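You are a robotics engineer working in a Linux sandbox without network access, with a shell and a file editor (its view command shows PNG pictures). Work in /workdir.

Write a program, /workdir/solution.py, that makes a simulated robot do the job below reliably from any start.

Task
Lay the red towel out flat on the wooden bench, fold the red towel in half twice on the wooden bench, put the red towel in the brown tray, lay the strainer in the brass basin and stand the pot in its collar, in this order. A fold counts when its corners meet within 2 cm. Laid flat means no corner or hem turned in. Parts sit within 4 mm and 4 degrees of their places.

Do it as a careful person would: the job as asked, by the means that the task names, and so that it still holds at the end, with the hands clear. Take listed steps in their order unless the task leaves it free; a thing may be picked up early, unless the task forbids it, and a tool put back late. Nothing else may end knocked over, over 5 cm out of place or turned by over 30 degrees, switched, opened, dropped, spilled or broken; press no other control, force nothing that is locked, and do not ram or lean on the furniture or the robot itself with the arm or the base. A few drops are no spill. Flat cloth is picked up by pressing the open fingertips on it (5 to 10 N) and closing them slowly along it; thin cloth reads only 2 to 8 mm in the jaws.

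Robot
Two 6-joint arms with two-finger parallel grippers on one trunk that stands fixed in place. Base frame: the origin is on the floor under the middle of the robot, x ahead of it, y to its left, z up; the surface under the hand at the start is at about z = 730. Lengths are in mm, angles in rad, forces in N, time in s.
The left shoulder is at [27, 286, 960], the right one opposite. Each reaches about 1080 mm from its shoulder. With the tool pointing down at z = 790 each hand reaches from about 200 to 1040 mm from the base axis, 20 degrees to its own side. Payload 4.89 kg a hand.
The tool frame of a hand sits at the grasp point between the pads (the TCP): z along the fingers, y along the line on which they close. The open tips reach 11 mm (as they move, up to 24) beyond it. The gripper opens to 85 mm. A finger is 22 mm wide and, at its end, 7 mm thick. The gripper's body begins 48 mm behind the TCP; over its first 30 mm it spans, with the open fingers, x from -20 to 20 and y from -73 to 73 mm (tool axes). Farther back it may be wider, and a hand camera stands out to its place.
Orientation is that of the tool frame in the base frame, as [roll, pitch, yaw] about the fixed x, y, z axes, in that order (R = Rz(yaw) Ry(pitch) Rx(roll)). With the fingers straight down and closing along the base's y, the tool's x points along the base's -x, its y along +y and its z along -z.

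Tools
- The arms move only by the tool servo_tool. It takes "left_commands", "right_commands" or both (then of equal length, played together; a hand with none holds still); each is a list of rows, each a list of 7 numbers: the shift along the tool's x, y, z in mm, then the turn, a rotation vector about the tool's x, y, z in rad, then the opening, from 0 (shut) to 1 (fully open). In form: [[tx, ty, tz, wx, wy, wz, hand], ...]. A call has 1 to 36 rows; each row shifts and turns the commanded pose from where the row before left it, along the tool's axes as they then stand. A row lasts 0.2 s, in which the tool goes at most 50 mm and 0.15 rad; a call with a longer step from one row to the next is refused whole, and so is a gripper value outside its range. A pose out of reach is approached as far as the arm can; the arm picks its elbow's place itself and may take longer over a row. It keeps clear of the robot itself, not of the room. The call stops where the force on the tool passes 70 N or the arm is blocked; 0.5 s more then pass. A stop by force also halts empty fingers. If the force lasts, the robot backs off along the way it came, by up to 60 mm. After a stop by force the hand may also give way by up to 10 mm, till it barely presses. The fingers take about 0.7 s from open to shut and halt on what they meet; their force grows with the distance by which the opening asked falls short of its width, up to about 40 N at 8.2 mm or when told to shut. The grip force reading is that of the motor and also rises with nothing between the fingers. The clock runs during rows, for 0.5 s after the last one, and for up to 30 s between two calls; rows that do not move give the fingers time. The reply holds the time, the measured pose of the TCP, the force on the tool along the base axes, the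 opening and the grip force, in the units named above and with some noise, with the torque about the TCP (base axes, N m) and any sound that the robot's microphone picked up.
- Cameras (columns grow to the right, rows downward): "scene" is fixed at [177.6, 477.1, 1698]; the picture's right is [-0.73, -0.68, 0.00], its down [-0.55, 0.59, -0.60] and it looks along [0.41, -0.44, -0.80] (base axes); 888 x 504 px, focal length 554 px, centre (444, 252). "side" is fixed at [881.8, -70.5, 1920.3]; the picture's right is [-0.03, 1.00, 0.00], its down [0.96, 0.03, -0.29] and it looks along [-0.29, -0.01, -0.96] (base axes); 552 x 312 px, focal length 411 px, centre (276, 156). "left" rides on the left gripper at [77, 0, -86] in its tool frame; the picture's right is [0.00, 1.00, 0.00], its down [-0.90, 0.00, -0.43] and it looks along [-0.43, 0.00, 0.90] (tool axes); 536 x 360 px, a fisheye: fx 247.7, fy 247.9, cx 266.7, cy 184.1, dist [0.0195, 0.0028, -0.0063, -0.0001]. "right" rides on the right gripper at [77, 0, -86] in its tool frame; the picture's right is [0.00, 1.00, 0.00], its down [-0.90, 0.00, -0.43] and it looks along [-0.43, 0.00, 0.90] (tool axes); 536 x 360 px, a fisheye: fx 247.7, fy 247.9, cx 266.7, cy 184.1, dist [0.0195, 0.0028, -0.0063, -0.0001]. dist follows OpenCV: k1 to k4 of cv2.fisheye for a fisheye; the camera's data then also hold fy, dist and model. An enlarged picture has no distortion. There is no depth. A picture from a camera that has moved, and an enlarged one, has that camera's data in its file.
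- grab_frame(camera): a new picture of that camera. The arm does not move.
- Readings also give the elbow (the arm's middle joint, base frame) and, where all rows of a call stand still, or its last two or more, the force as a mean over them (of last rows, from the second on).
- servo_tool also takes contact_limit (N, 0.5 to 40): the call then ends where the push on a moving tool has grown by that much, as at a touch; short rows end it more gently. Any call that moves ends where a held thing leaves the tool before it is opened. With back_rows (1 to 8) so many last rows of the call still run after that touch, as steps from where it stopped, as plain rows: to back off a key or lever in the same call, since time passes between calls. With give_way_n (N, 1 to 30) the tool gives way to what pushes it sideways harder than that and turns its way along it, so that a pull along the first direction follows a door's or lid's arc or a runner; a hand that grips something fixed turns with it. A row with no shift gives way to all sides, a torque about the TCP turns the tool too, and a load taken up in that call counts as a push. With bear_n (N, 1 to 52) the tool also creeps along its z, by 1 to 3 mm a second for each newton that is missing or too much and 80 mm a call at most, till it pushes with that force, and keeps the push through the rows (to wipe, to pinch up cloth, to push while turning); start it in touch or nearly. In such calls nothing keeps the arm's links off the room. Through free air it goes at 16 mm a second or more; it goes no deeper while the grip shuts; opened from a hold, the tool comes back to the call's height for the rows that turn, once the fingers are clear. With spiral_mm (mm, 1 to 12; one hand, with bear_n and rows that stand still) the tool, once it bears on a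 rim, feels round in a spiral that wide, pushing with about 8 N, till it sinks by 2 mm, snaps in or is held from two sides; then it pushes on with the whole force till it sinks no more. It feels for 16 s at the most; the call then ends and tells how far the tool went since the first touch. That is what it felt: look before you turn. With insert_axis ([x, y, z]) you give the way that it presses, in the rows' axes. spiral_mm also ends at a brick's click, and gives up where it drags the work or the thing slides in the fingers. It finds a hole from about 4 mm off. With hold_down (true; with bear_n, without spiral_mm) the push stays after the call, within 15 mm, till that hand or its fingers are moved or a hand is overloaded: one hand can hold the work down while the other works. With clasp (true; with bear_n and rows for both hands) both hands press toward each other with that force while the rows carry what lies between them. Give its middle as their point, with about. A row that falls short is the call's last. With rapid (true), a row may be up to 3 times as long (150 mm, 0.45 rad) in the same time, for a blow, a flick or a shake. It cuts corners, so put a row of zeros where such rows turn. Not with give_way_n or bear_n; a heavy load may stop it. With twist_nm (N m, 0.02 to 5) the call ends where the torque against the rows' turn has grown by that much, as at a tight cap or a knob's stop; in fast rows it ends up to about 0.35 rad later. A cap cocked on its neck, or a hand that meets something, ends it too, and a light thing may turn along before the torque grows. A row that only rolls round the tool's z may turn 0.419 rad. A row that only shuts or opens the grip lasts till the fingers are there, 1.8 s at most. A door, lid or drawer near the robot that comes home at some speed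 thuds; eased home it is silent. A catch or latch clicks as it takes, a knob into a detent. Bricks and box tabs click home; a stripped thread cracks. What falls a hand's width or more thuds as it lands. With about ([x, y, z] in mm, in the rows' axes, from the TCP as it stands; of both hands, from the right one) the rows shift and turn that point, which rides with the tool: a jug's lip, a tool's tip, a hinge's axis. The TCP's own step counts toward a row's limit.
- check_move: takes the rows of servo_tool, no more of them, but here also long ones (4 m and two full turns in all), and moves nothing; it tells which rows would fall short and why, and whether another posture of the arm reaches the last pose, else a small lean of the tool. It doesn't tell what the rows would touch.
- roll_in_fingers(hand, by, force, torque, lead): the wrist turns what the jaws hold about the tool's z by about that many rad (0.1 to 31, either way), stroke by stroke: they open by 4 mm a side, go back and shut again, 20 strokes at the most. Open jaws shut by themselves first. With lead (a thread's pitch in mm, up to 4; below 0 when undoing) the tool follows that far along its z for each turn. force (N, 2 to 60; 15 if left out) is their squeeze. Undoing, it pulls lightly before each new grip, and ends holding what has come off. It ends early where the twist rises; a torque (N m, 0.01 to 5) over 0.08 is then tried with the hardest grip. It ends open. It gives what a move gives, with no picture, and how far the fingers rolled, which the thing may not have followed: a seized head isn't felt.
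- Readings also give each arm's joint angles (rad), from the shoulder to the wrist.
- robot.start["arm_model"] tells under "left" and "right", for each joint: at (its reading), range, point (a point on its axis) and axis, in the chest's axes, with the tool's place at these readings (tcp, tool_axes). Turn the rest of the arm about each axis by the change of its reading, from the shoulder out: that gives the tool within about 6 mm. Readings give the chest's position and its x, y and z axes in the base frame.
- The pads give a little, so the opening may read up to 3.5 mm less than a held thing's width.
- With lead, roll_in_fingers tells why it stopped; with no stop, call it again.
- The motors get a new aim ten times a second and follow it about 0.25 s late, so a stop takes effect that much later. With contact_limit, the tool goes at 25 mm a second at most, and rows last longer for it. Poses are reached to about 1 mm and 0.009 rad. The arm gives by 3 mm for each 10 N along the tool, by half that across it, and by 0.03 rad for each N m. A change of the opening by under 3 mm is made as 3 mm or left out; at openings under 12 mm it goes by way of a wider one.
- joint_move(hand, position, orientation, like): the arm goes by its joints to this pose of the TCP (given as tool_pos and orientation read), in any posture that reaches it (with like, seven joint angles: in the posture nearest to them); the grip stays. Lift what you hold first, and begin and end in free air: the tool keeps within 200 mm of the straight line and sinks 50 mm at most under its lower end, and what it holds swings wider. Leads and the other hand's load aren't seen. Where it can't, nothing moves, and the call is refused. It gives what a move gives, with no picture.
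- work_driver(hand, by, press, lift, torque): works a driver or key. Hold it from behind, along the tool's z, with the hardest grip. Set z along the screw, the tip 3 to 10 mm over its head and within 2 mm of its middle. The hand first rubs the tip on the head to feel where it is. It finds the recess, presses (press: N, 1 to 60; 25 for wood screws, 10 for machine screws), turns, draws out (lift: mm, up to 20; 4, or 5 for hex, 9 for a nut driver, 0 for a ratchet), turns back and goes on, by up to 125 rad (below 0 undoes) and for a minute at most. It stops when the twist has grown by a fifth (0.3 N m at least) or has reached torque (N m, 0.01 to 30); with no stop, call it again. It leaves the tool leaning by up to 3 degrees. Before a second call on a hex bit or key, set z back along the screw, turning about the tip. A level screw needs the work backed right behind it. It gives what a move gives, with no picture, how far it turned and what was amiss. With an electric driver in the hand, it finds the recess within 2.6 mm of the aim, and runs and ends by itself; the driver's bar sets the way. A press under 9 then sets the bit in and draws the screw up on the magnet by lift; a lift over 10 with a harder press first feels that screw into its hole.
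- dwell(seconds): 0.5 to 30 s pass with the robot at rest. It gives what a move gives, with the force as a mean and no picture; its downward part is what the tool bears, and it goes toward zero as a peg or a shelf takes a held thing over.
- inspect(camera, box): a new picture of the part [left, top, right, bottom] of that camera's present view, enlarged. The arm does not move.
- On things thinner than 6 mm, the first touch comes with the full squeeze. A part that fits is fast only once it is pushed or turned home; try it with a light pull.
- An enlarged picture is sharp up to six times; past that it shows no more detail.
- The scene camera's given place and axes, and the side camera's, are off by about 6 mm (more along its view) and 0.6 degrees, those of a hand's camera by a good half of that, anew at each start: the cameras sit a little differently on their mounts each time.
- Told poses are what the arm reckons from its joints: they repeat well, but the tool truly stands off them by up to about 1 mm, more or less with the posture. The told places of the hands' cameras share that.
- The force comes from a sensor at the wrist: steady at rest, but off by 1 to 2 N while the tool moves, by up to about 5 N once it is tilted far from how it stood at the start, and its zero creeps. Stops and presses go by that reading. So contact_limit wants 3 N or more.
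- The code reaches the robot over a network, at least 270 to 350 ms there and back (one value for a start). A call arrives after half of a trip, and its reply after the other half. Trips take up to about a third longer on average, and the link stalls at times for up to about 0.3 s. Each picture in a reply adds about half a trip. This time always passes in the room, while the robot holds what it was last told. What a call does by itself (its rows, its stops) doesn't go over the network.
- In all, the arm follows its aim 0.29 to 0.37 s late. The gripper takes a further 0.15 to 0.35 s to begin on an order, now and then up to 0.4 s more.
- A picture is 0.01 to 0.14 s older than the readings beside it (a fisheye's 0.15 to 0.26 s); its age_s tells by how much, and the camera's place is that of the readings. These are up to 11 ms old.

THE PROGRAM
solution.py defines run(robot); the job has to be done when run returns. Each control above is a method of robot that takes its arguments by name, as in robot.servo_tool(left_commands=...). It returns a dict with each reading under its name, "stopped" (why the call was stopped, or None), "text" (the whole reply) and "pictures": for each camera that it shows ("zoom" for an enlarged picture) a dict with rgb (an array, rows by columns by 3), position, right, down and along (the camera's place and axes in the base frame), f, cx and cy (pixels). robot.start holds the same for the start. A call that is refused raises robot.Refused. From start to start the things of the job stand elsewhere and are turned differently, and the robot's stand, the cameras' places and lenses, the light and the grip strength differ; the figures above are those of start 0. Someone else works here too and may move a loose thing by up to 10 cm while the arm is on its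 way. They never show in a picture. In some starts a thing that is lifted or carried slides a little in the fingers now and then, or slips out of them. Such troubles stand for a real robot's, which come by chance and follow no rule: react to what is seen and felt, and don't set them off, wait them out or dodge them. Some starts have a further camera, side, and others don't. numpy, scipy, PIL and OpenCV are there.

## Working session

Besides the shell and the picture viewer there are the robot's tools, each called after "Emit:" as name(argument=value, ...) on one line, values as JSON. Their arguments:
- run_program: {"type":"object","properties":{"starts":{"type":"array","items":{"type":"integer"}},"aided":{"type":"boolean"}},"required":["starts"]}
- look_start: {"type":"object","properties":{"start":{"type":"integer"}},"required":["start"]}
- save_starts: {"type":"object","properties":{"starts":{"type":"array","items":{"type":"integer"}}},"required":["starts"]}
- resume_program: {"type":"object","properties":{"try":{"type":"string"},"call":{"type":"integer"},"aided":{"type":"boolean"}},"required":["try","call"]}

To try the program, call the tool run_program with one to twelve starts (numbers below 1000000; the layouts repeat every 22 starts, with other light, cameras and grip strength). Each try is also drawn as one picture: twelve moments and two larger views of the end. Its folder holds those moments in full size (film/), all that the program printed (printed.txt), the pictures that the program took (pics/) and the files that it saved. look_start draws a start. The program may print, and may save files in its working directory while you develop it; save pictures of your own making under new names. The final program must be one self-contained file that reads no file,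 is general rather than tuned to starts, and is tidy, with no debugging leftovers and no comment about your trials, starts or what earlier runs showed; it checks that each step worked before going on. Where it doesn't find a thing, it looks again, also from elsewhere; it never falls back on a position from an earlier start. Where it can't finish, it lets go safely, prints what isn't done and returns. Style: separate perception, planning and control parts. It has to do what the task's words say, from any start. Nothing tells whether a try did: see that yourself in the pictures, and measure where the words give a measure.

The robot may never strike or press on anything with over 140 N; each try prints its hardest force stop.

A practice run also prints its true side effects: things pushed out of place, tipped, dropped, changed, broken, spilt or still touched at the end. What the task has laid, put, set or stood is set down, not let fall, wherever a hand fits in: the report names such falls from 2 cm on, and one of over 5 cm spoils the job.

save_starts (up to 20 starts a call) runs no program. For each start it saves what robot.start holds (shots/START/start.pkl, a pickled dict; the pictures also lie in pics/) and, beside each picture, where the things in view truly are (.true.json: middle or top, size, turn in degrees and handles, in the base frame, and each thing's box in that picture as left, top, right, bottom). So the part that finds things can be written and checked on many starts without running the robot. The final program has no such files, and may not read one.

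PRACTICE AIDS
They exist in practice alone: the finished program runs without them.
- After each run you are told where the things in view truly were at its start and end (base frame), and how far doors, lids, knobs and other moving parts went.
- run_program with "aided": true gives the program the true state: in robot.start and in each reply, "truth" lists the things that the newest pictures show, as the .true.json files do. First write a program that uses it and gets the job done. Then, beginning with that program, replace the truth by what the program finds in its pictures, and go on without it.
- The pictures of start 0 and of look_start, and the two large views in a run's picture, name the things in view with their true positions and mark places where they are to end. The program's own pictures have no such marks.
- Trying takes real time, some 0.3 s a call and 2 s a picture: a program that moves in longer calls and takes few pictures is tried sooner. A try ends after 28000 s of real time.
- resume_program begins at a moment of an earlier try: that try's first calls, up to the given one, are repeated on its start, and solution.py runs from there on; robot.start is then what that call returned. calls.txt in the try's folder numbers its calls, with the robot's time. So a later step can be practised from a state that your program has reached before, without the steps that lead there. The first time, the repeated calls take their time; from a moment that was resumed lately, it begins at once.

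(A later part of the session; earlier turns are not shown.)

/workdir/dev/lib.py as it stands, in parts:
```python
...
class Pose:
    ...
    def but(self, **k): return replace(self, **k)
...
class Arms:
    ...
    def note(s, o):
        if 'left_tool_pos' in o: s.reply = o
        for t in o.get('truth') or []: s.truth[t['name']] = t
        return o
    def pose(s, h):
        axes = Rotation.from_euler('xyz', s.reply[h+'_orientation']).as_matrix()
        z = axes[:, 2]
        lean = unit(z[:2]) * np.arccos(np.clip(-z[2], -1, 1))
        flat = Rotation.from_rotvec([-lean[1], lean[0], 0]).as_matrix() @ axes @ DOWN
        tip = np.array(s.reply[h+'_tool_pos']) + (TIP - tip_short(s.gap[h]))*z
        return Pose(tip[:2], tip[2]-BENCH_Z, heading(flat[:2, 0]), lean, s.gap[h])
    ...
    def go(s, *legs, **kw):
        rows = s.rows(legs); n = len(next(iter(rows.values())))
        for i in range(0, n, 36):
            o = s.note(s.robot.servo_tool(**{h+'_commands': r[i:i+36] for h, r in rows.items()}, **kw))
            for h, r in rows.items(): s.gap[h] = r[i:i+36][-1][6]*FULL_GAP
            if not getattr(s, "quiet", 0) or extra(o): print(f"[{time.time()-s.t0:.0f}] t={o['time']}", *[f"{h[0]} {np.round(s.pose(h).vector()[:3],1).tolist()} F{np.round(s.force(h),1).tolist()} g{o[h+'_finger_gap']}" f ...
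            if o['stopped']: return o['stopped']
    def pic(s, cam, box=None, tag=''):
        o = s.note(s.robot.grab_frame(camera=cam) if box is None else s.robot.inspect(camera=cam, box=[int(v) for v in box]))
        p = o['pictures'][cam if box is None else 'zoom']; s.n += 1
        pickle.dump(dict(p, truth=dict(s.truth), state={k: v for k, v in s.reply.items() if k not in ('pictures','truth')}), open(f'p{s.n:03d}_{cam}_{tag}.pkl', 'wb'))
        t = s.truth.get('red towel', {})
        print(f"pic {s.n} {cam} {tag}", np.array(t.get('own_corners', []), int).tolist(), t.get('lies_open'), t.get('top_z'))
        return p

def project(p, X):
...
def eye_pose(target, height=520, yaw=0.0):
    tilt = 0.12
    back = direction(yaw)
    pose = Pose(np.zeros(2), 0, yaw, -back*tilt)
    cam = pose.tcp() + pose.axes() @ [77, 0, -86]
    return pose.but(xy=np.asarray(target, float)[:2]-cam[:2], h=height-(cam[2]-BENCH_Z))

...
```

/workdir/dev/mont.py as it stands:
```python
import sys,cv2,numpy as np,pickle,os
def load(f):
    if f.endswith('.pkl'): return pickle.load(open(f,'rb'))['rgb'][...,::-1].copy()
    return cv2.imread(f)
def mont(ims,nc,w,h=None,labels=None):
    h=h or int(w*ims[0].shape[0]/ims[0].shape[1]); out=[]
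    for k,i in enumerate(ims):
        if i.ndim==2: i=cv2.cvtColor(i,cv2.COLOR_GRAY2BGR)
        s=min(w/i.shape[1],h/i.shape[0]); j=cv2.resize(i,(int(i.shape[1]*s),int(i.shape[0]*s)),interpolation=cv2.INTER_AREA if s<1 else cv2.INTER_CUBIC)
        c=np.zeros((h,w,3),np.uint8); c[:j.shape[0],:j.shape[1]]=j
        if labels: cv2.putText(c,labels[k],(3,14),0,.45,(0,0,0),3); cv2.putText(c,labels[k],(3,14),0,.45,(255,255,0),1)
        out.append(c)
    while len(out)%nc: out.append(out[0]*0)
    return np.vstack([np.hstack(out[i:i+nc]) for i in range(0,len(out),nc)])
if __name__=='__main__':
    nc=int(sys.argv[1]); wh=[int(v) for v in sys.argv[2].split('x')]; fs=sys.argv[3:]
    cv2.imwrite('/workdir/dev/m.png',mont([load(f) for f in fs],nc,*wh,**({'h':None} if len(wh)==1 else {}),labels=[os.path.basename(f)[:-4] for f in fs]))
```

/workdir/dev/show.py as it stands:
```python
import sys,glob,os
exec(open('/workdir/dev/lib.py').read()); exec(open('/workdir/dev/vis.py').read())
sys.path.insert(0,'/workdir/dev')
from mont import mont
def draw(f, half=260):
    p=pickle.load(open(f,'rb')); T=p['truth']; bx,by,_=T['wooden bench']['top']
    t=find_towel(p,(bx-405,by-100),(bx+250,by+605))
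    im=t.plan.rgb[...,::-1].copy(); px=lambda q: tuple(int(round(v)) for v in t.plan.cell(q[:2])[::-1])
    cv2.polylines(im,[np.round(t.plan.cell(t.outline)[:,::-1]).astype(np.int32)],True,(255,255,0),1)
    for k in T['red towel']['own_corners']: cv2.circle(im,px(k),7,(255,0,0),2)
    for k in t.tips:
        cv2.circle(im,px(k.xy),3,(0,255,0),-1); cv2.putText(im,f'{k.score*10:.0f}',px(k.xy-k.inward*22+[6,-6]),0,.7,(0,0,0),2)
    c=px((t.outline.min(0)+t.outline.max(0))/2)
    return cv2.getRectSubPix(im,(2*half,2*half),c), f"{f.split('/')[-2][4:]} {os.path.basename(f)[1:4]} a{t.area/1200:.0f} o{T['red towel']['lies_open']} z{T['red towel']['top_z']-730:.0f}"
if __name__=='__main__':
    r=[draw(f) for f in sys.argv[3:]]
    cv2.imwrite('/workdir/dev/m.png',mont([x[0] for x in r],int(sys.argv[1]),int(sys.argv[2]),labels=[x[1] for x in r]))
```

View /workdir/dev/m.png

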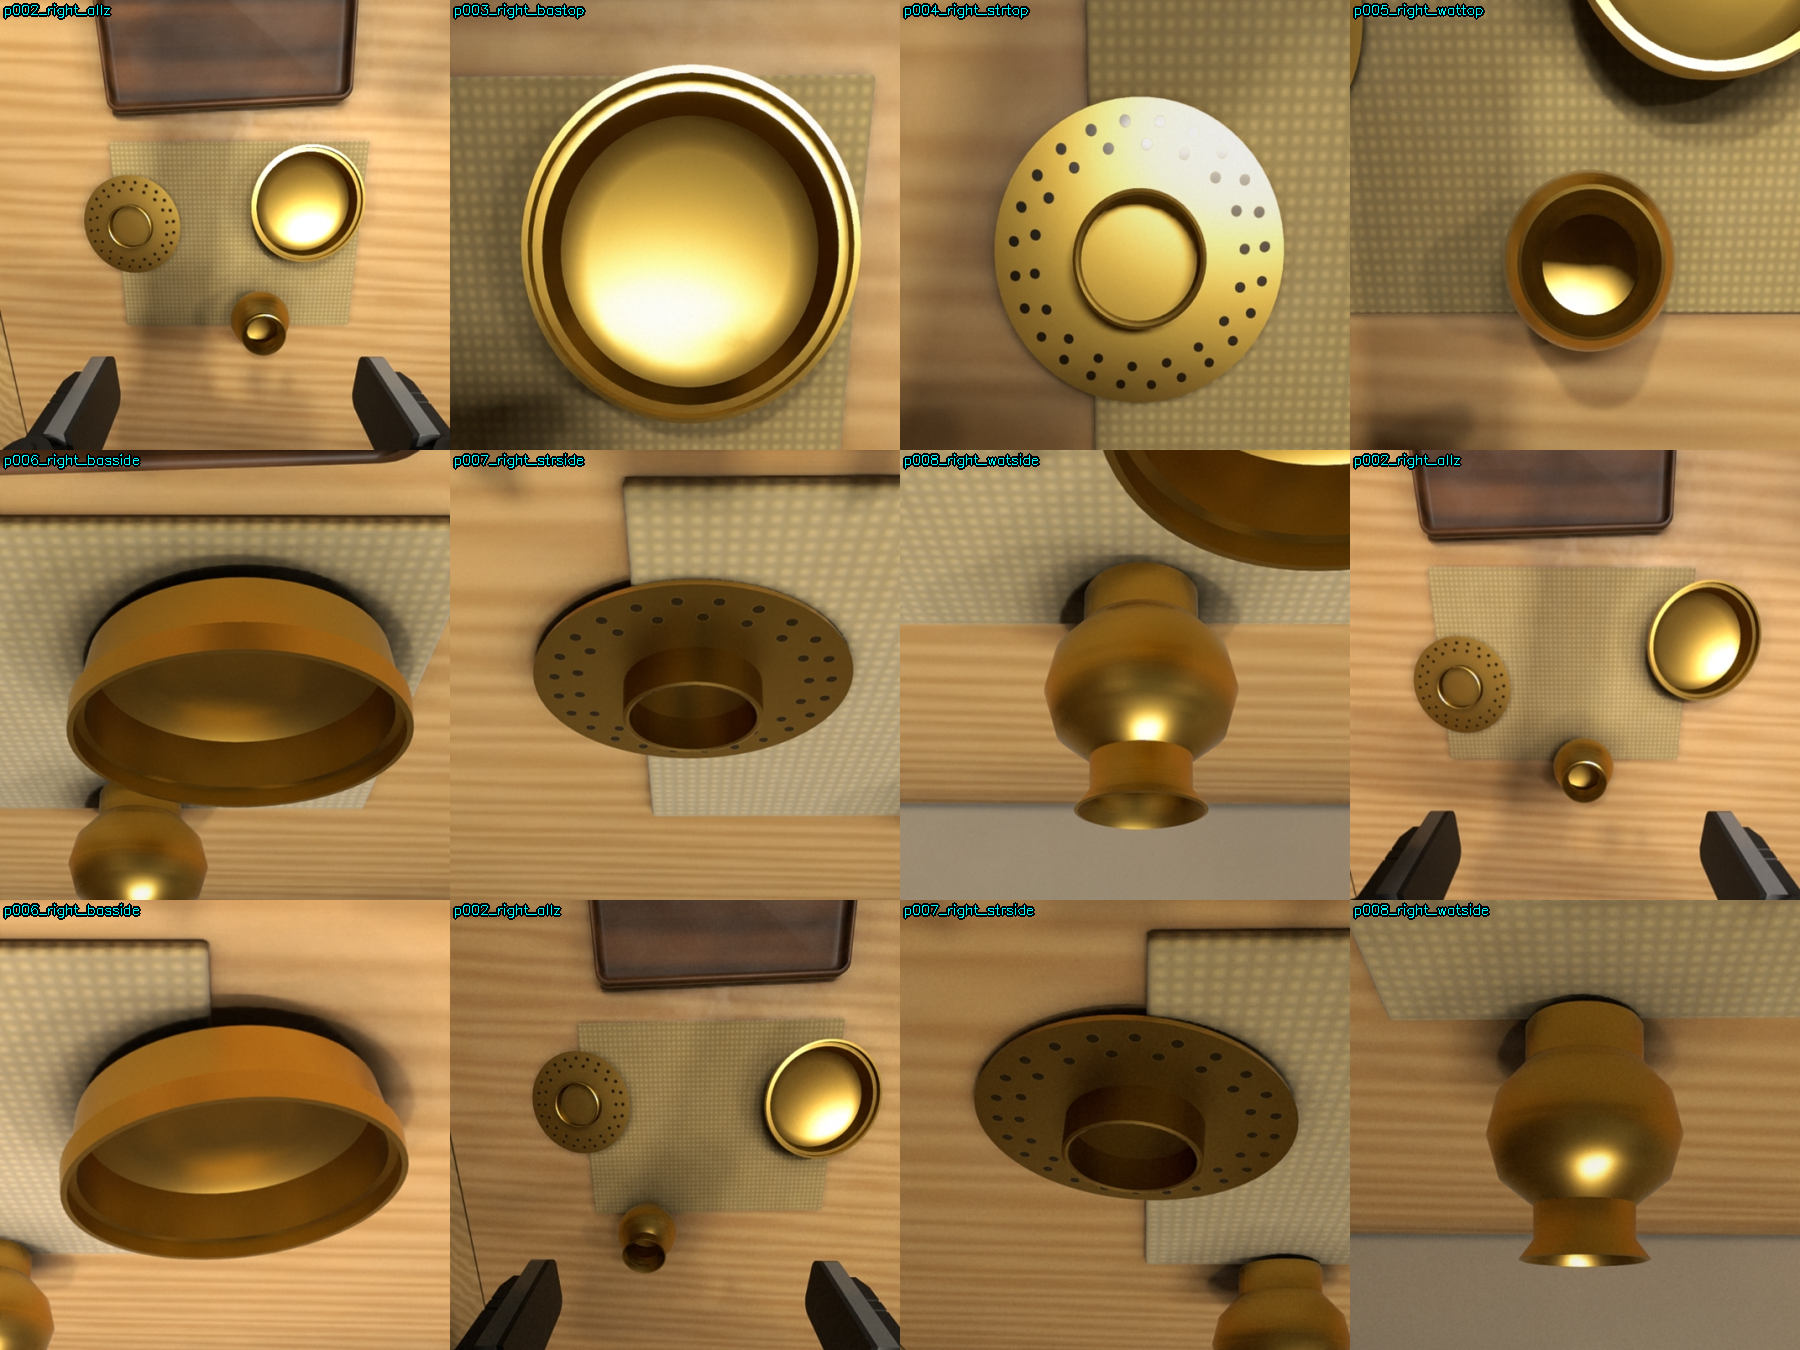

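```bash
cd /workdir && cat > dev/prof.py <<'E'
exec(open('/workdir/dev/lib.py').read())
import sys; sys.path.insert(0,'/workdir/dev')
from mont import mont
out=[]
def ortho(p,O,U,V,half=80,res=.2):
    g=np.arange(-half,half,res); a,b=np.meshgrid(g,g)
    uv=project(p,O+a[...,None]*U+b[...,None]*V).astype(np.float32)
    im=cv2.remap(p['rgb'],uv[...,0],uv[...,1],cv2.INTER_CUBIC)[...,::-1].copy()
    for t in range(-half,half,5):
        k=int((t+half)/res); L=12 if t%10==0 else 5; c=int(half/res)
        cv2.line(im,(k,c-L),(k,c+L),(255,255,0),1); cv2.line(im,(c-L,k),(c+L,k),(255,255,0),1)
    return im
L=lambda f: pickle.load(open('runs/012_start0/'+f,'rb'))
X,Y,Z=np.eye(3)
out.append(ortho(L('p003_right_bastop.pkl'),np.array([680,-301,775.]),Y,X))
out.append(ortho(L('p004_right_strtop.pkl'),np.array([707,-528,753.]),Y,X))
out.append(ortho(L('p008_right_watside.pkl'),np.array([827,-356,785.]),Y,-Z))
out.append(ortho(L('p006_right_basside.pkl'),np.array([680+66,-301,775.]),Y,-Z))
cv2.imwrite('dev/m.png',mont(out,2,800))
E
python3 dev/prof.py
```

```text
(no output)
```

View /workdir/dev/m.png

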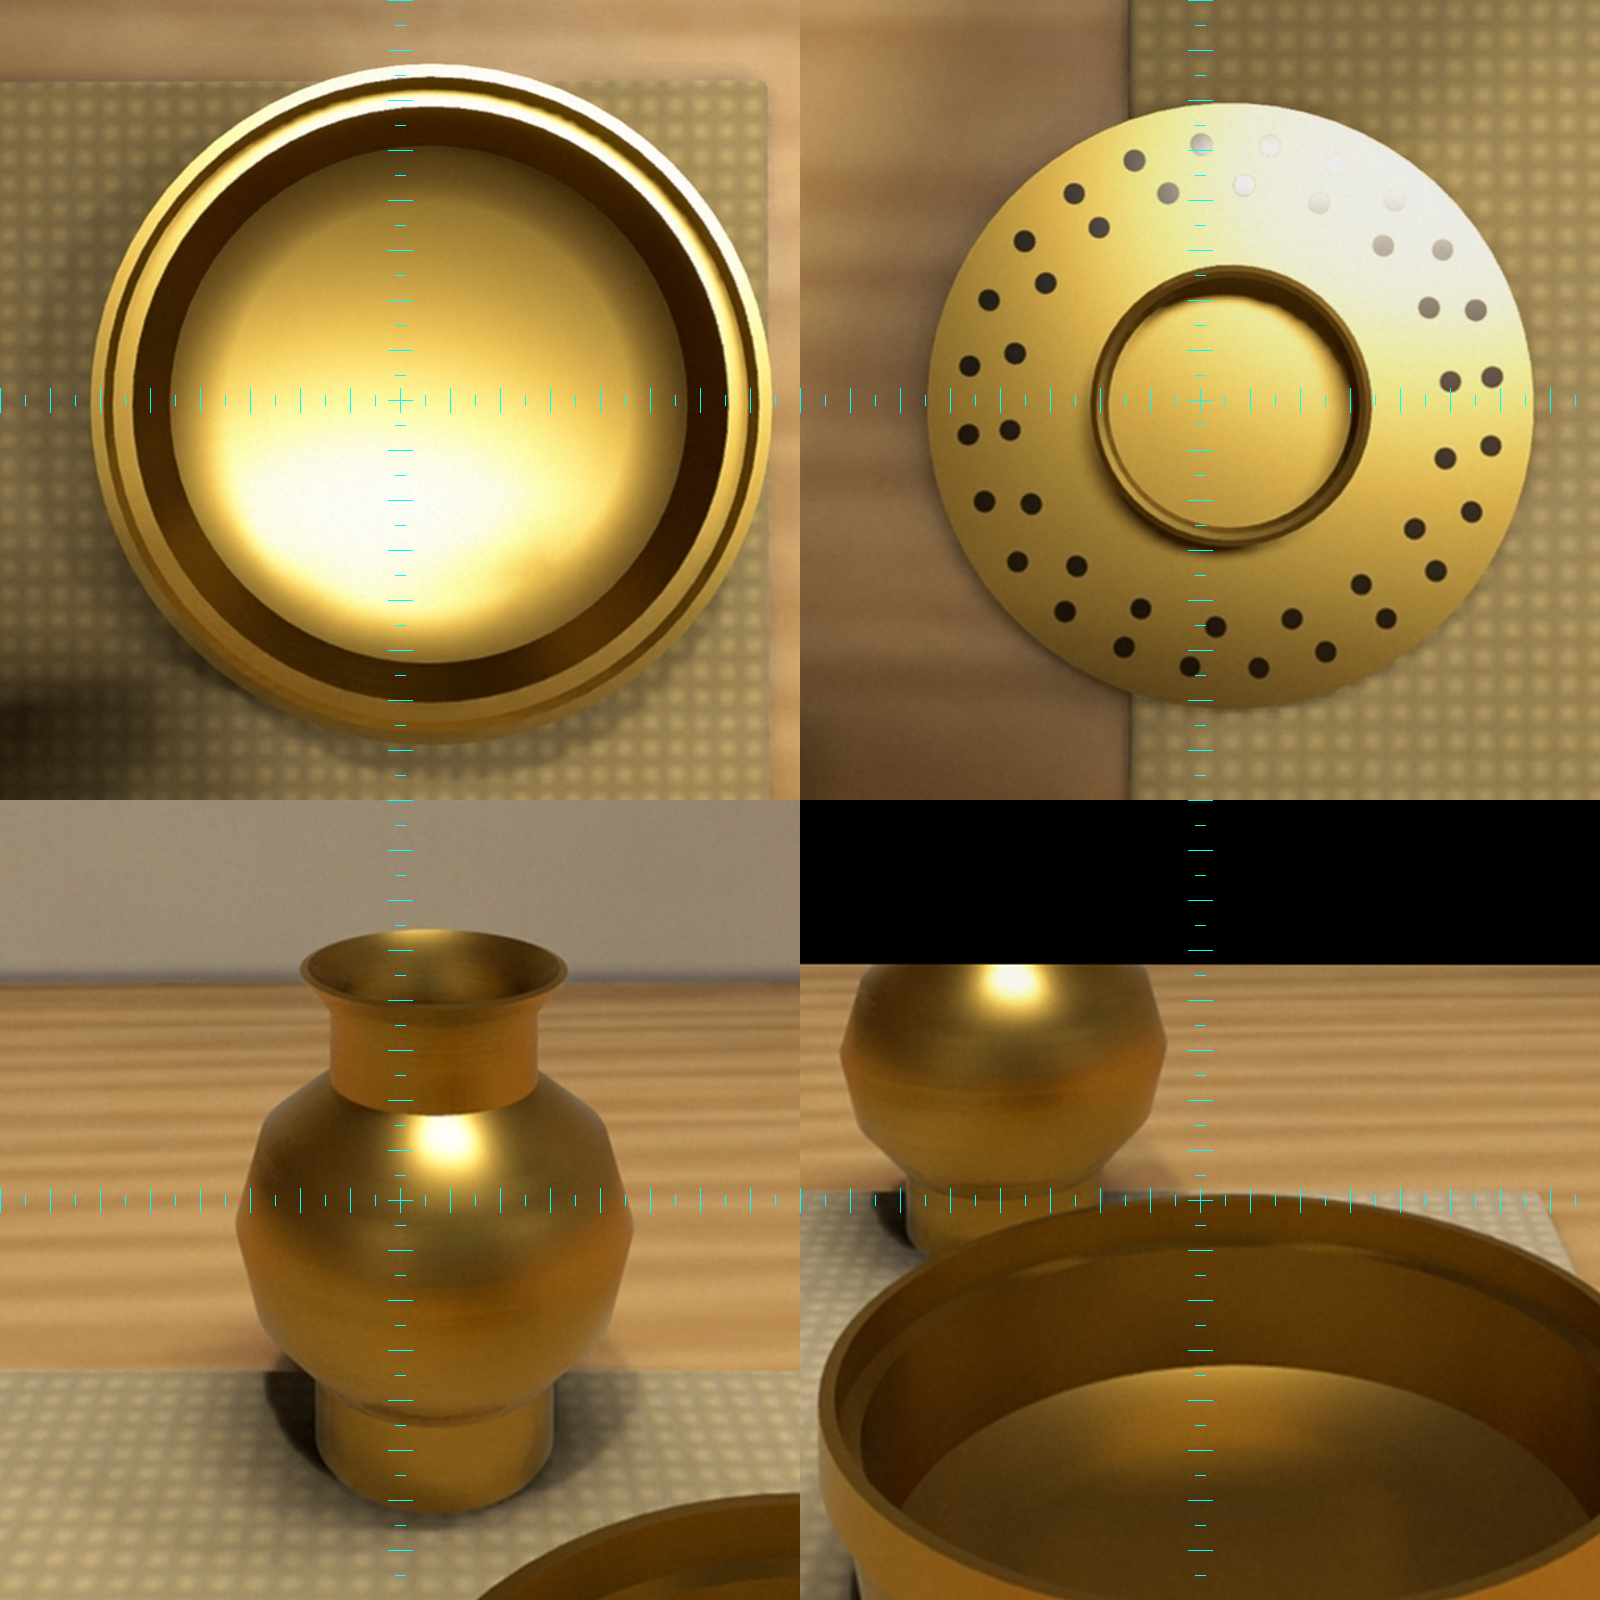

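```bash
cd /workdir && sed -n '1,/^def run/p' dev/e10.py | head -n -1 > dev/lib2.py && cat > dev/e11.py <<'E'
def run(robot):
    a = Arms(robot); T = a.truth
    names = ['brass basin', 'brass strainer', 'brass water pot']
    C = lambda n: np.array(T[n]['centre'])
    def st(tag, box=None):
        a.pic('right', box, tag); print('   ', [(T[n]['centre'], T[n]['tilt']) for n in names])
    c = C(names[1]); P = Pose(c[:2], 130, 0, gap=78)
    a.go({'right': P}, {'right': P.but(h=30)}, {'right': P.but(h=12), 'step': 10}, {'right': P.but(h=10, gap=57), 'rows': 3})
    robot.servo_tool(right_commands=[[0]*7]*2); a.gap['right'] = 0; a.note(robot.dwell(seconds=.5))
    P = a.pose('right'); h0 = P.h
    a.go({'right': P.but(h=h0+48), 'step': 20}, {'right': P.but(h=h0+48), 'rows': 3}); st('sin')
    b = C(names[0])
    a.go({'right': P.but(h=h0+48, xy=b[:2])}); st('sover')
    a.go({'right': P.but(h=h0+24, xy=b[:2]), 'step': 3}, contact_limit=5); st('sdown')
    a.go({'right': a.pose('right').but(gap=75, h=a.pose('right').h+9), 'rows': 3}, {'right': eye_pose(b, 290)}); st('sdone', [187, 20, 347, 180])
    c = C(names[2]); P = Pose(c[:2], 150, 0, gap=85)
    a.go({'right': P}, {'right': P.but(h=92), 'step': 20}, {'right': P.but(h=84, gap=54), 'rows': 4})
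    robot.servo_tool(right_commands=[[0]*7]*2); a.gap['right'] = 0; a.note(robot.dwell(seconds=.5))
    P = a.pose('right'); h0 = P.h; st('pgrip')
    a.go({'right': P.but(h=h0+56), 'step': 20}, {'right': P.but(h=h0+56), 'rows': 3}); st('pin')
    b = C(names[1])
    a.go({'right': P.but(h=h0+56, xy=b[:2])}); st('pover')
    a.go({'right': P.but(h=h0+24, xy=b[:2]), 'step': 3}, contact_limit=5); st('pdown')
    a.go({'right': a.pose('right').but(gap=75, h=a.pose('right').h+9), 'rows': 3}, {'right': eye_pose(b, 330)}); st('pdone', [187, 20, 347, 180])
E
sed -i 's|        print(f"pic {s.n} {cam} {tag}", np.array|        if getattr(s, "cloth", 0): print(f"pic {s.n} {cam} {tag}", np.array|' dev/lib.py
cat dev/lib.py dev/lib2.py dev/e11.py > solution.py
```

```text
(no output)
```

Emit:
run_program(starts=[0,10,17], aided=true)

```text
start 0: the program ran to its end; ended at 37 s after 23 calls; force stops 0; side effects: none; picture: runs/013_start0/film.png
truly, at the start (base frame, mm): red towel middle [654.0, 333.0, 752.0], its own corners [[706.0, 233.0, 731.0], [629.0, 354.0, 731.0], [566.0, 313.0, 731.0], [742.0, 354.0, 731.0]], 20% lying open; wooden bench top [728.0, -120.0, 730.0], turned 90.0 degrees; towel tray top [451.0, -402.0, 735.0], turned -88.0 degrees; brass basin middle [680.0, -301.0, 755.0], turned -90.0 degrees; brass strainer middle [707.0, -528.0, 744.0], turned 36.0 degrees; brass water pot middle [827.0, -356.0, 783.0], turned 158.0 degrees; brown tray middle [451.0, -402.0, 741.0], turned -88.0 degrees; camera rig leaflet middle [467.0, -1044.0, 1213.0], turned -90.0 degrees
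truly, at the end (base frame, mm): red towel middle [654.0, 333.0, 752.0], its own corners [[706.0, 233.0, 731.0], [629.0, 354.0, 731.0], [566.0, 313.0, 731.0], [742.0, 354.0, 731.0]], 20% lying open; wooden bench top [728.0, -120.0, 730.0], turned 90.0 degrees; towel tray top [451.0, -402.0, 735.0], turned -88.0 degrees; brass basin middle [680.0, -301.0, 755.0], turned -90.0 degrees; brass strainer middle [680.0, -302.0, 776.0], turned 35.0 degrees; brass water pot middle [680.0, -303.0, 818.0], turned 159.0 degrees; reed mat middle [728.0, -385.0, 732.0], turned -90.0 degrees; brown tray middle [451.0, -402.0, 741.0], turned -88.0 degrees
[3] t=4.3 r [706.6, -528.0, 9.6] F[0.0, -0.3, -0.3] g57.7 
[10] t=9.5 r [706.8, -528.0, 53.6] F[-0.2, -0.1, -1.6] g56.8 
    [([680.0, -301.0, 755.0], 0), ([707.0, -529.0, 792.0], 0), ([827.0, -356.0, 783.0], 0)]
[14] t=12.2 r [679.5, -301.1, 52.4] F[-0.2, -0.3, -1.7] g56.8 
    [([680.0, -301.0, 755.0], 0), ([680.0, -302.0, 792.0], 0), ([827.0, -356.0, 783.0], 0)]
[20] t=15.0 r [679.9, -301.3, 37.2] F[0.3, 0.8, 0.5] g56.8 stopped in row 8 (right hand): the force on the tool changed by as much as was asked; the commanded pose now lies on the row's line, as far along as the tool got
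    [([680.0, -301.0, 755.0], 0), ([681.0, -302.0, 776.0], 0), ([827.0, -356.0, 783.0], 0)]
[24] t=17.9 r [745.2, -301.2, 185.0] F[0.5, -0.5, 0.3] g82.9 
    [([680.0, -301.0, 755.0], 0), ([680.0, -302.0, 776.0], 0), ([827.0, -356.0, 783.0], 0)]
[29] t=22.1 r [827.0, -355.0, 83.7] F[0.4, 0.3, -0.1] g54.3 
    [([680.0, -301.0, 755.0], 0), ([680.0, -302.0, 776.0], 0), ([827.0, -356.0, 783.0], 0)]
[37] t=28.1 r [826.8, -355.3, 134.8] F[-0.4, 0.2, -2.8] g53.5 
    [([680.0, -301.0, 755.0], 0), ([680.0, -302.0, 776.0], 0), ([827.0, -356.0, 838.0], 0)]
[41] t=30.3 r [679.7, -302.0, 135.8] F[0.9, 0.1, -2.5] g53.5 
    [([680.0, -301.0, 755.0], 0), ([680.0, -302.0, 776.0], 0), ([680.0, -303.0, 839.0], 0)]
[46] t=33.6 r [680.5, -302.0, 114.5] F[0.2, -0.3, -1.9] g53.5 stopped in row 10 (right hand): the force on the tool changed by as much as was asked; the commanded pose now lies on the row's line, as far along as the tool got
    [([680.0, -301.0, 755.0], 0), ([681.0, -302.0, 776.0], 0), ([681.0, -303.0, 818.0], 0)]
[49] t=36.3 r [744.2, -302.0, 224.8] F[0.2, -0.5, -0.5] g85.1 
    [([680.0, -301.0, 755.0], 0), ([680.0, -302.0, 776.0], 0), ([680.0, -303.0, 818.0], 0)]

start 10: the program ran to its end; ended at 40 s after 23 calls; force stops 0; side effects: none; picture: runs/013_start10/film.png
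truly, at the start (base frame, mm): red towel middle [560.0, 224.0, 750.0], its own corners [[678.0, 197.0, 731.0], [531.0, 227.0, 731.0], [512.0, 123.0, 731.0], [642.0, 304.0, 731.0]], 23% lying open; wooden bench top [678.0, -170.0, 730.0], turned 90.0 degrees; towel tray top [404.0, -455.0, 735.0], turned -88.0 degrees; brass basin middle [641.0, -263.0, 754.0], turned -62.0 degrees; brass strainer middle [698.0, -571.0, 744.0], turned 106.0 degrees; brass water pot middle [798.0, -407.0, 783.0], turned 74.0 degrees; brown tray middle [404.0, -455.0, 741.0], turned -88.0 degrees; reed mat middle [678.0, -435.0, 732.0], turned -90.0 degrees
truly, at the end (base frame, mm): red towel middle [560.0, 224.0, 750.0], its own corners [[678.0, 197.0, 731.0], [531.0, 227.0, 731.0], [512.0, 123.0, 731.0], [642.0, 304.0, 731.0]], 23% lying open; wooden bench top [678.0, -170.0, 730.0], turned 90.0 degrees; towel tray top [404.0, -455.0, 735.0], turned -88.0 degrees; brass basin middle [641.0, -263.0, 754.0], turned -62.0 degrees; brass strainer middle [642.0, -261.0, 776.0], turned 101.0 degrees; brass water pot middle [641.0, -256.0, 817.0], turned 75.0 degrees; reed mat middle [678.0, -435.0, 732.0], turned -90.0 degrees; brown tray middle [404.0, -455.0, 741.0], turned -88.0 degrees
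[3] t=4.1 r [697.4, -570.8, 10.2] F[-0.2, 1.0, -0.6] g57.3 
[10] t=9.8 r [697.1, -570.9, 53.3] F[-0.3, -0.3, -2.1] g57.3 
    [([641.0, -263.0, 754.0], 5), ([698.0, -571.0, 792.0], 0), ([798.0, -407.0, 783.0], 0)]
[15] t=13.0 r [641.4, -262.9, 53.7] F[-0.5, -0.2, -1.8] g56.3 
    [([641.0, -263.0, 754.0], 5), ([642.0, -263.0, 792.0], 0), ([798.0, -407.0, 783.0], 0)]
[21] t=15.9 r [641.3, -263.6, 38.0] F[0.2, -0.2, 0.3] g56.3 stopped in row 8 (right hand): the force on the tool changed by as much as was asked; the commanded pose now lies on the row's line, as far along as the tool got
    [([641.0, -265.0, 755.0], 0), ([642.0, -264.0, 776.0], 0), ([798.0, -407.0, 783.0], 0)]
[25] t=18.9 r [705.5, -263.0, 185.2] F[0.4, 0.2, -0.3] g85.1 
    [([641.0, -263.0, 754.0], 5), ([642.0, -262.0, 776.0], 5), ([798.0, -407.0, 783.0], 0)]
[30] t=23.4 r [798.5, -407.4, 83.7] F[-0.4, -0.1, -0.8] g54.4 
    [([641.0, -263.0, 754.0], 5), ([642.0, -262.0, 776.0], 5), ([798.0, -407.0, 783.0], 0)]
[39] t=30.0 r [797.9, -407.0, 135.6] F[0.1, 0.3, -2.5] g53.1 
    [([641.0, -263.0, 754.0], 5), ([642.0, -262.0, 776.0], 5), ([797.0, -407.0, 839.0], 0)]
[43] t=32.7 r [642.2, -261.5, 135.7] F[-0.1, -0.8, -2.2] g53.1 
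    [([641.0, -263.0, 754.0], 5), ([642.0, -262.0, 776.0], 5), ([642.0, -262.0, 839.0], 0)]
[46] t=36.1 r [642.6, -262.5, 116.3] F[-0.4, 0.1, -1.0] g53.1 stopped in row 10 (right hand): the force on the tool changed by as much as was asked; the commanded pose now lies on the row's line, as far along as the tool got
    [([641.0, -263.0, 754.0], 5), ([642.0, -262.0, 776.0], 5), ([642.0, -262.0, 819.0], 0)]
[50] t=38.8 r [706.9, -260.6, 224.3] F[0.0, 0.4, -0.3] g85.1 
    [([641.0, -263.0, 754.0], 5), ([642.0, -261.0, 776.0], 5), ([641.0, -256.0, 817.0], 5)]

start 17: the program ran to its end; ended at 38 s after 23 calls; force stops 0; side effects: none; picture: runs/013_start17/film.png
truly, at the start (base frame, mm): red towel middle [575.0, 161.0, 752.0], its own corners [[683.0, 120.0, 731.0], [543.0, 159.0, 731.0], [535.0, 87.0, 732.0], [632.0, 246.0, 731.0]], 21% lying open; wooden bench top [728.0, -270.0, 730.0], turned 90.0 degrees; towel tray top [453.0, -531.0, 735.0], turned -88.0 degrees; brass basin middle [701.0, -401.0, 755.0], turned -178.0 degrees; brass strainer middle [707.0, -705.0, 744.0], turned 91.0 degrees; brass water pot middle [872.0, -617.0, 781.0], turned 106.0 degrees; brown tray middle [453.0, -531.0, 741.0], turned -88.0 degrees; reed mat middle [733.0, -535.0, 732.0], turned -89.0 degrees
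truly, at the end (base frame, mm): red towel middle [575.0, 161.0, 752.0], its own corners [[683.0, 120.0, 731.0], [543.0, 159.0, 731.0], [535.0, 87.0, 732.0], [632.0, 246.0, 731.0]], 21% lying open; wooden bench top [728.0, -270.0, 730.0], turned 90.0 degrees; towel tray top [453.0, -531.0, 735.0], turned -88.0 degrees; brass basin middle [701.0, -401.0, 755.0], turned -178.0 degrees; brass strainer middle [702.0, -402.0, 776.0], turned 91.0 degrees; brass water pot middle [717.0, -397.0, 823.0], turned 102.0 degrees; reed mat middle [733.0, -535.0, 732.0], turned -89.0 degrees; brown tray middle [453.0, -531.0, 741.0], turned -88.0 degrees
[4] t=4.0 r [706.2, -705.7, 9.0] F[0.7, 0.6, -1.0] g57.7 
[10] t=9.2 r [706.0, -705.5, 53.4] F[0.2, 0.4, -1.7] g57.7 
    [([701.0, -401.0, 755.0], 0), ([707.0, -706.0, 794.0], 0), ([872.0, -617.0, 781.0], 11)]
[15] t=12.0 r [701.9, -400.5, 52.8] F[0.3, 0.2, -1.6] g57.7 
    [([701.0, -401.0, 755.0], 0), ([703.0, -401.0, 793.0], 0), ([872.0, -617.0, 781.0], 11)]
[20] t=14.9 r [701.3, -401.4, 35.9] F[0.4, 0.8, 1.4] g57.7 stopped in row 8 (right hand): the force on the tool changed by as much as was asked; the commanded pose now lies on the row's line, as far along as the tool got
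    [([701.0, -401.0, 755.0], 0), ([703.0, -402.0, 776.0], 0), ([872.0, -617.0, 781.0], 11)]
[24] t=17.7 r [765.6, -400.8, 184.9] F[1.0, 0.7, -0.1] g85.1 
    [([701.0, -401.0, 755.0], 0), ([703.0, -402.0, 776.0], 0), ([872.0, -617.0, 781.0], 11)]
[29] t=23.1 r [871.2, -618.0, 83.7] F[-0.1, 0.4, 0.2] g54.3 
    [([701.0, -401.0, 755.0], 0), ([703.0, -402.0, 776.0], 0), ([872.0, -618.0, 781.0], 11)]
[38] t=29.5 r [871.4, -617.7, 135.6] F[-0.6, 0.3, -1.8] g53.2 
    [([701.0, -401.0, 755.0], 0), ([703.0, -402.0, 776.0], 0), ([872.0, -618.0, 837.0], 11)]
[42] t=32.3 r [703.1, -401.1, 135.5] F[0.6, -0.3, -2.3] g53.2 
    [([701.0, -401.0, 755.0], 0), ([703.0, -402.0, 776.0], 0), ([704.0, -401.0, 837.0], 11)]
[46] t=34.6 r [702.9, -401.7, 129.4] F[0.1, 0.7, -2.5] g53.2 stopped in row 5 (right hand): the force on the tool changed by as much as was asked; the commanded pose now lies on the row's line, as far along as the tool got
    [([701.0, -401.0, 755.0], 0), ([702.0, -402.0, 776.0], 0), ([704.0, -402.0, 831.0], 12)]
[49] t=37.2 r [767.6, -401.7, 224.6] F[0.5, -0.2, -0.5] g85.1 
    [([701.0, -401.0, 755.0], 0), ([702.0, -402.0, 776.0], 0), ([717.0, -397.0, 823.0], 31)]
```

```bash
cd /workdir && python3 dev/mont.py 3 600x403 runs/013_start0/p00{1,2,3,5,6,7,8}*.pkl runs/013_start17/p00{6,7}*.pkl runs/013_start0/p00{4,9}*.pkl runs/013_start10/p009*.pkl
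```

```text
(no output)
```

View /workdir/dev/m.png

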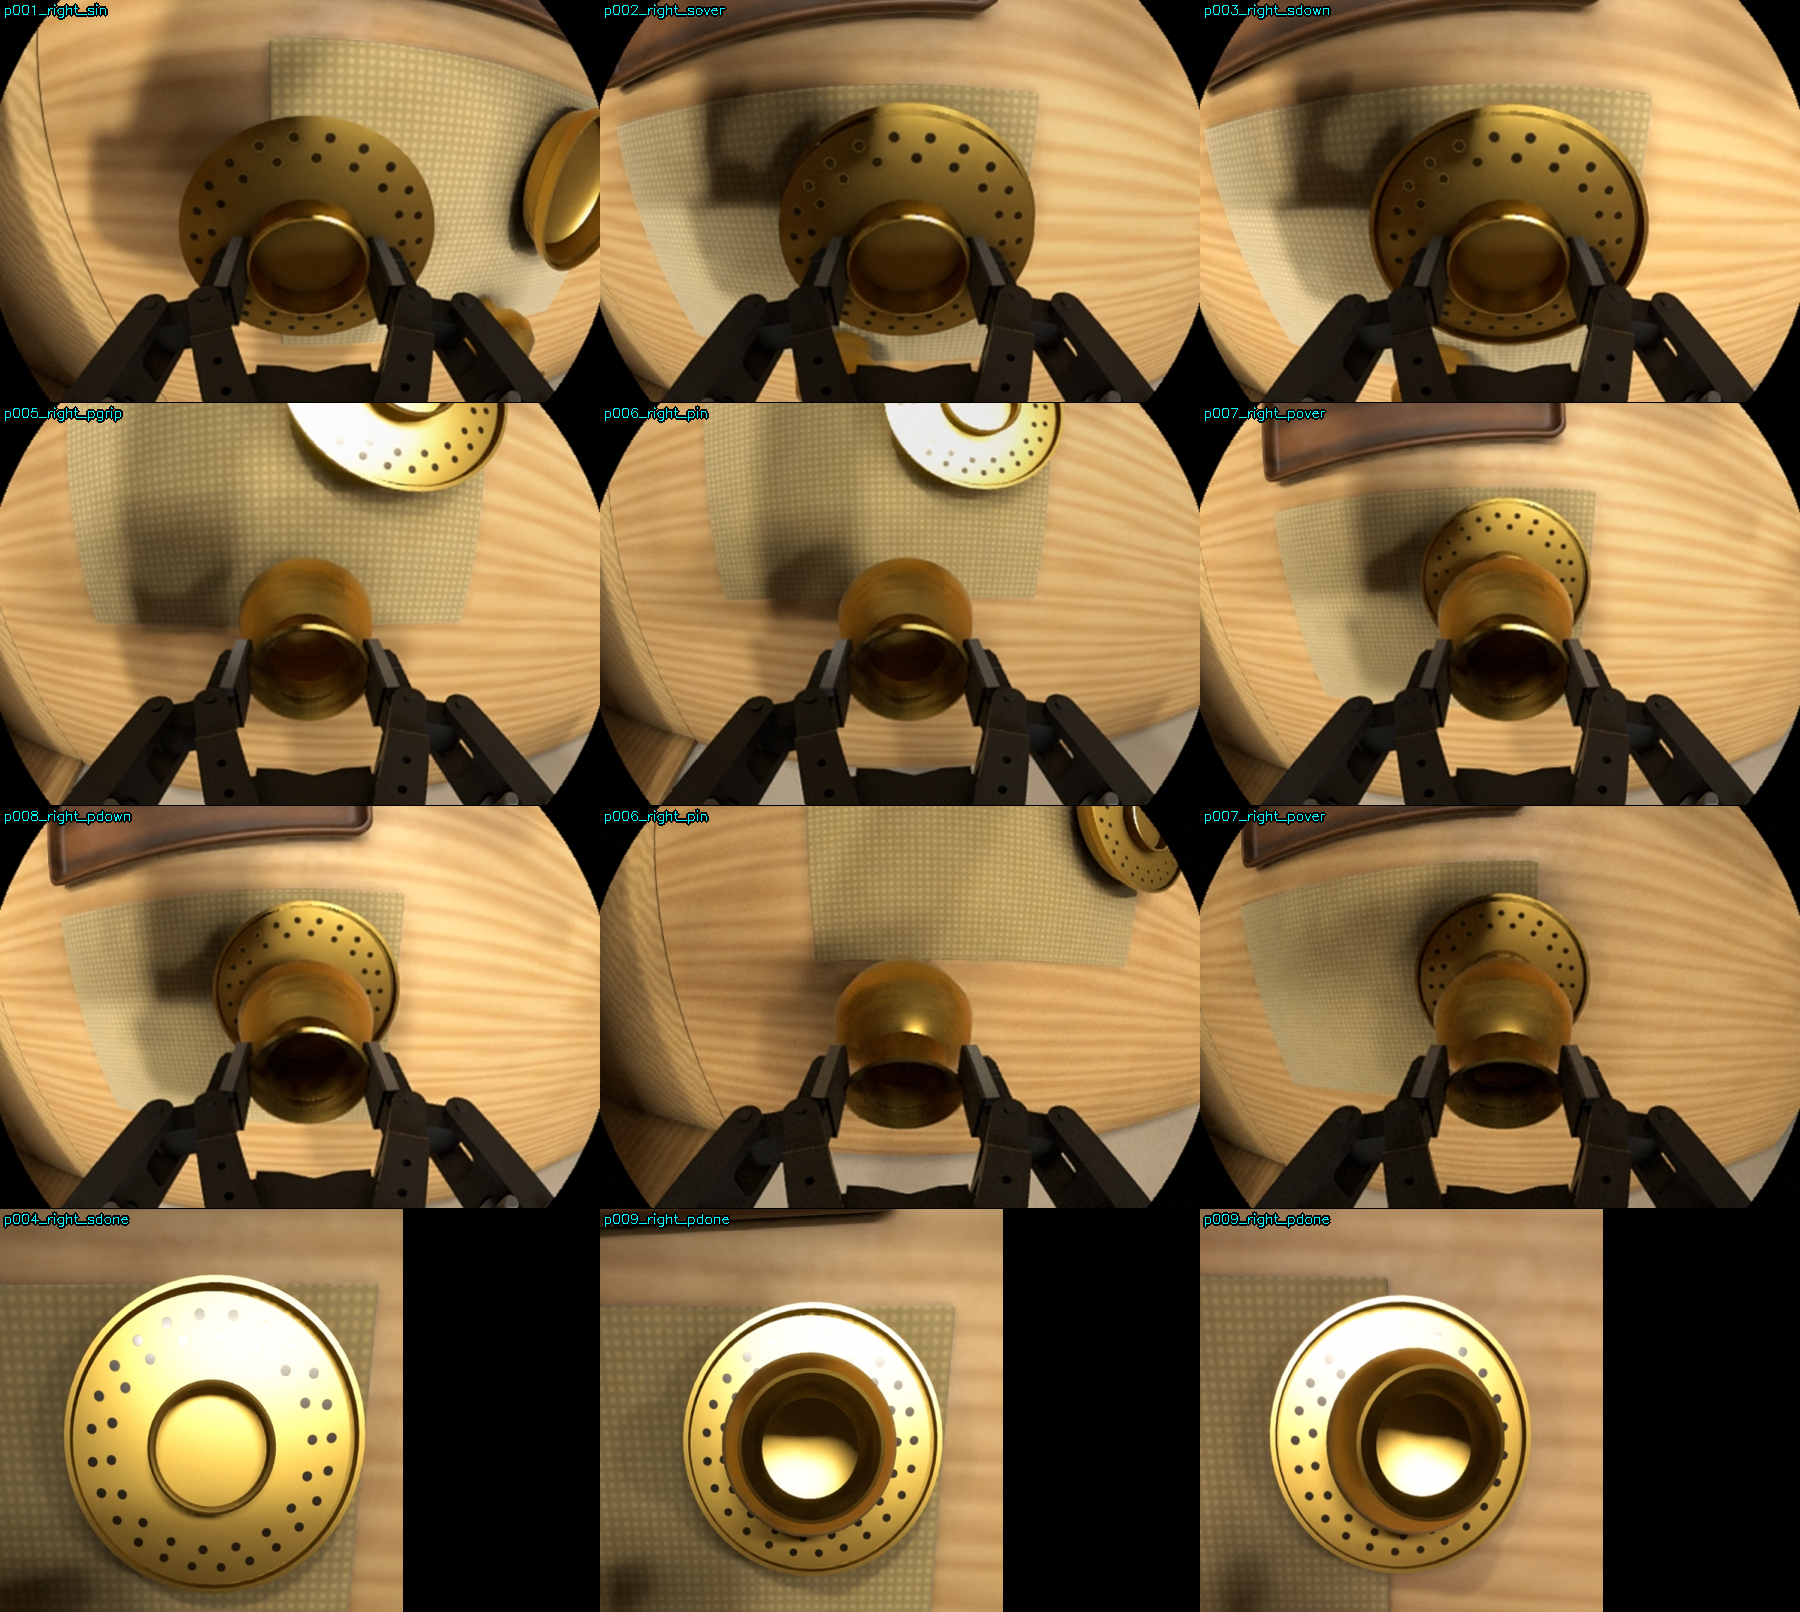

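```bash
cd /workdir && python3 dev/show.py 4 450 runs/005_start{1,2,3}/p00{2,4,6}*.pkl $(ls runs/008_start1/*flat.pkl runs/009_start1/*flat.pkl)
```

```text
(no output)
```

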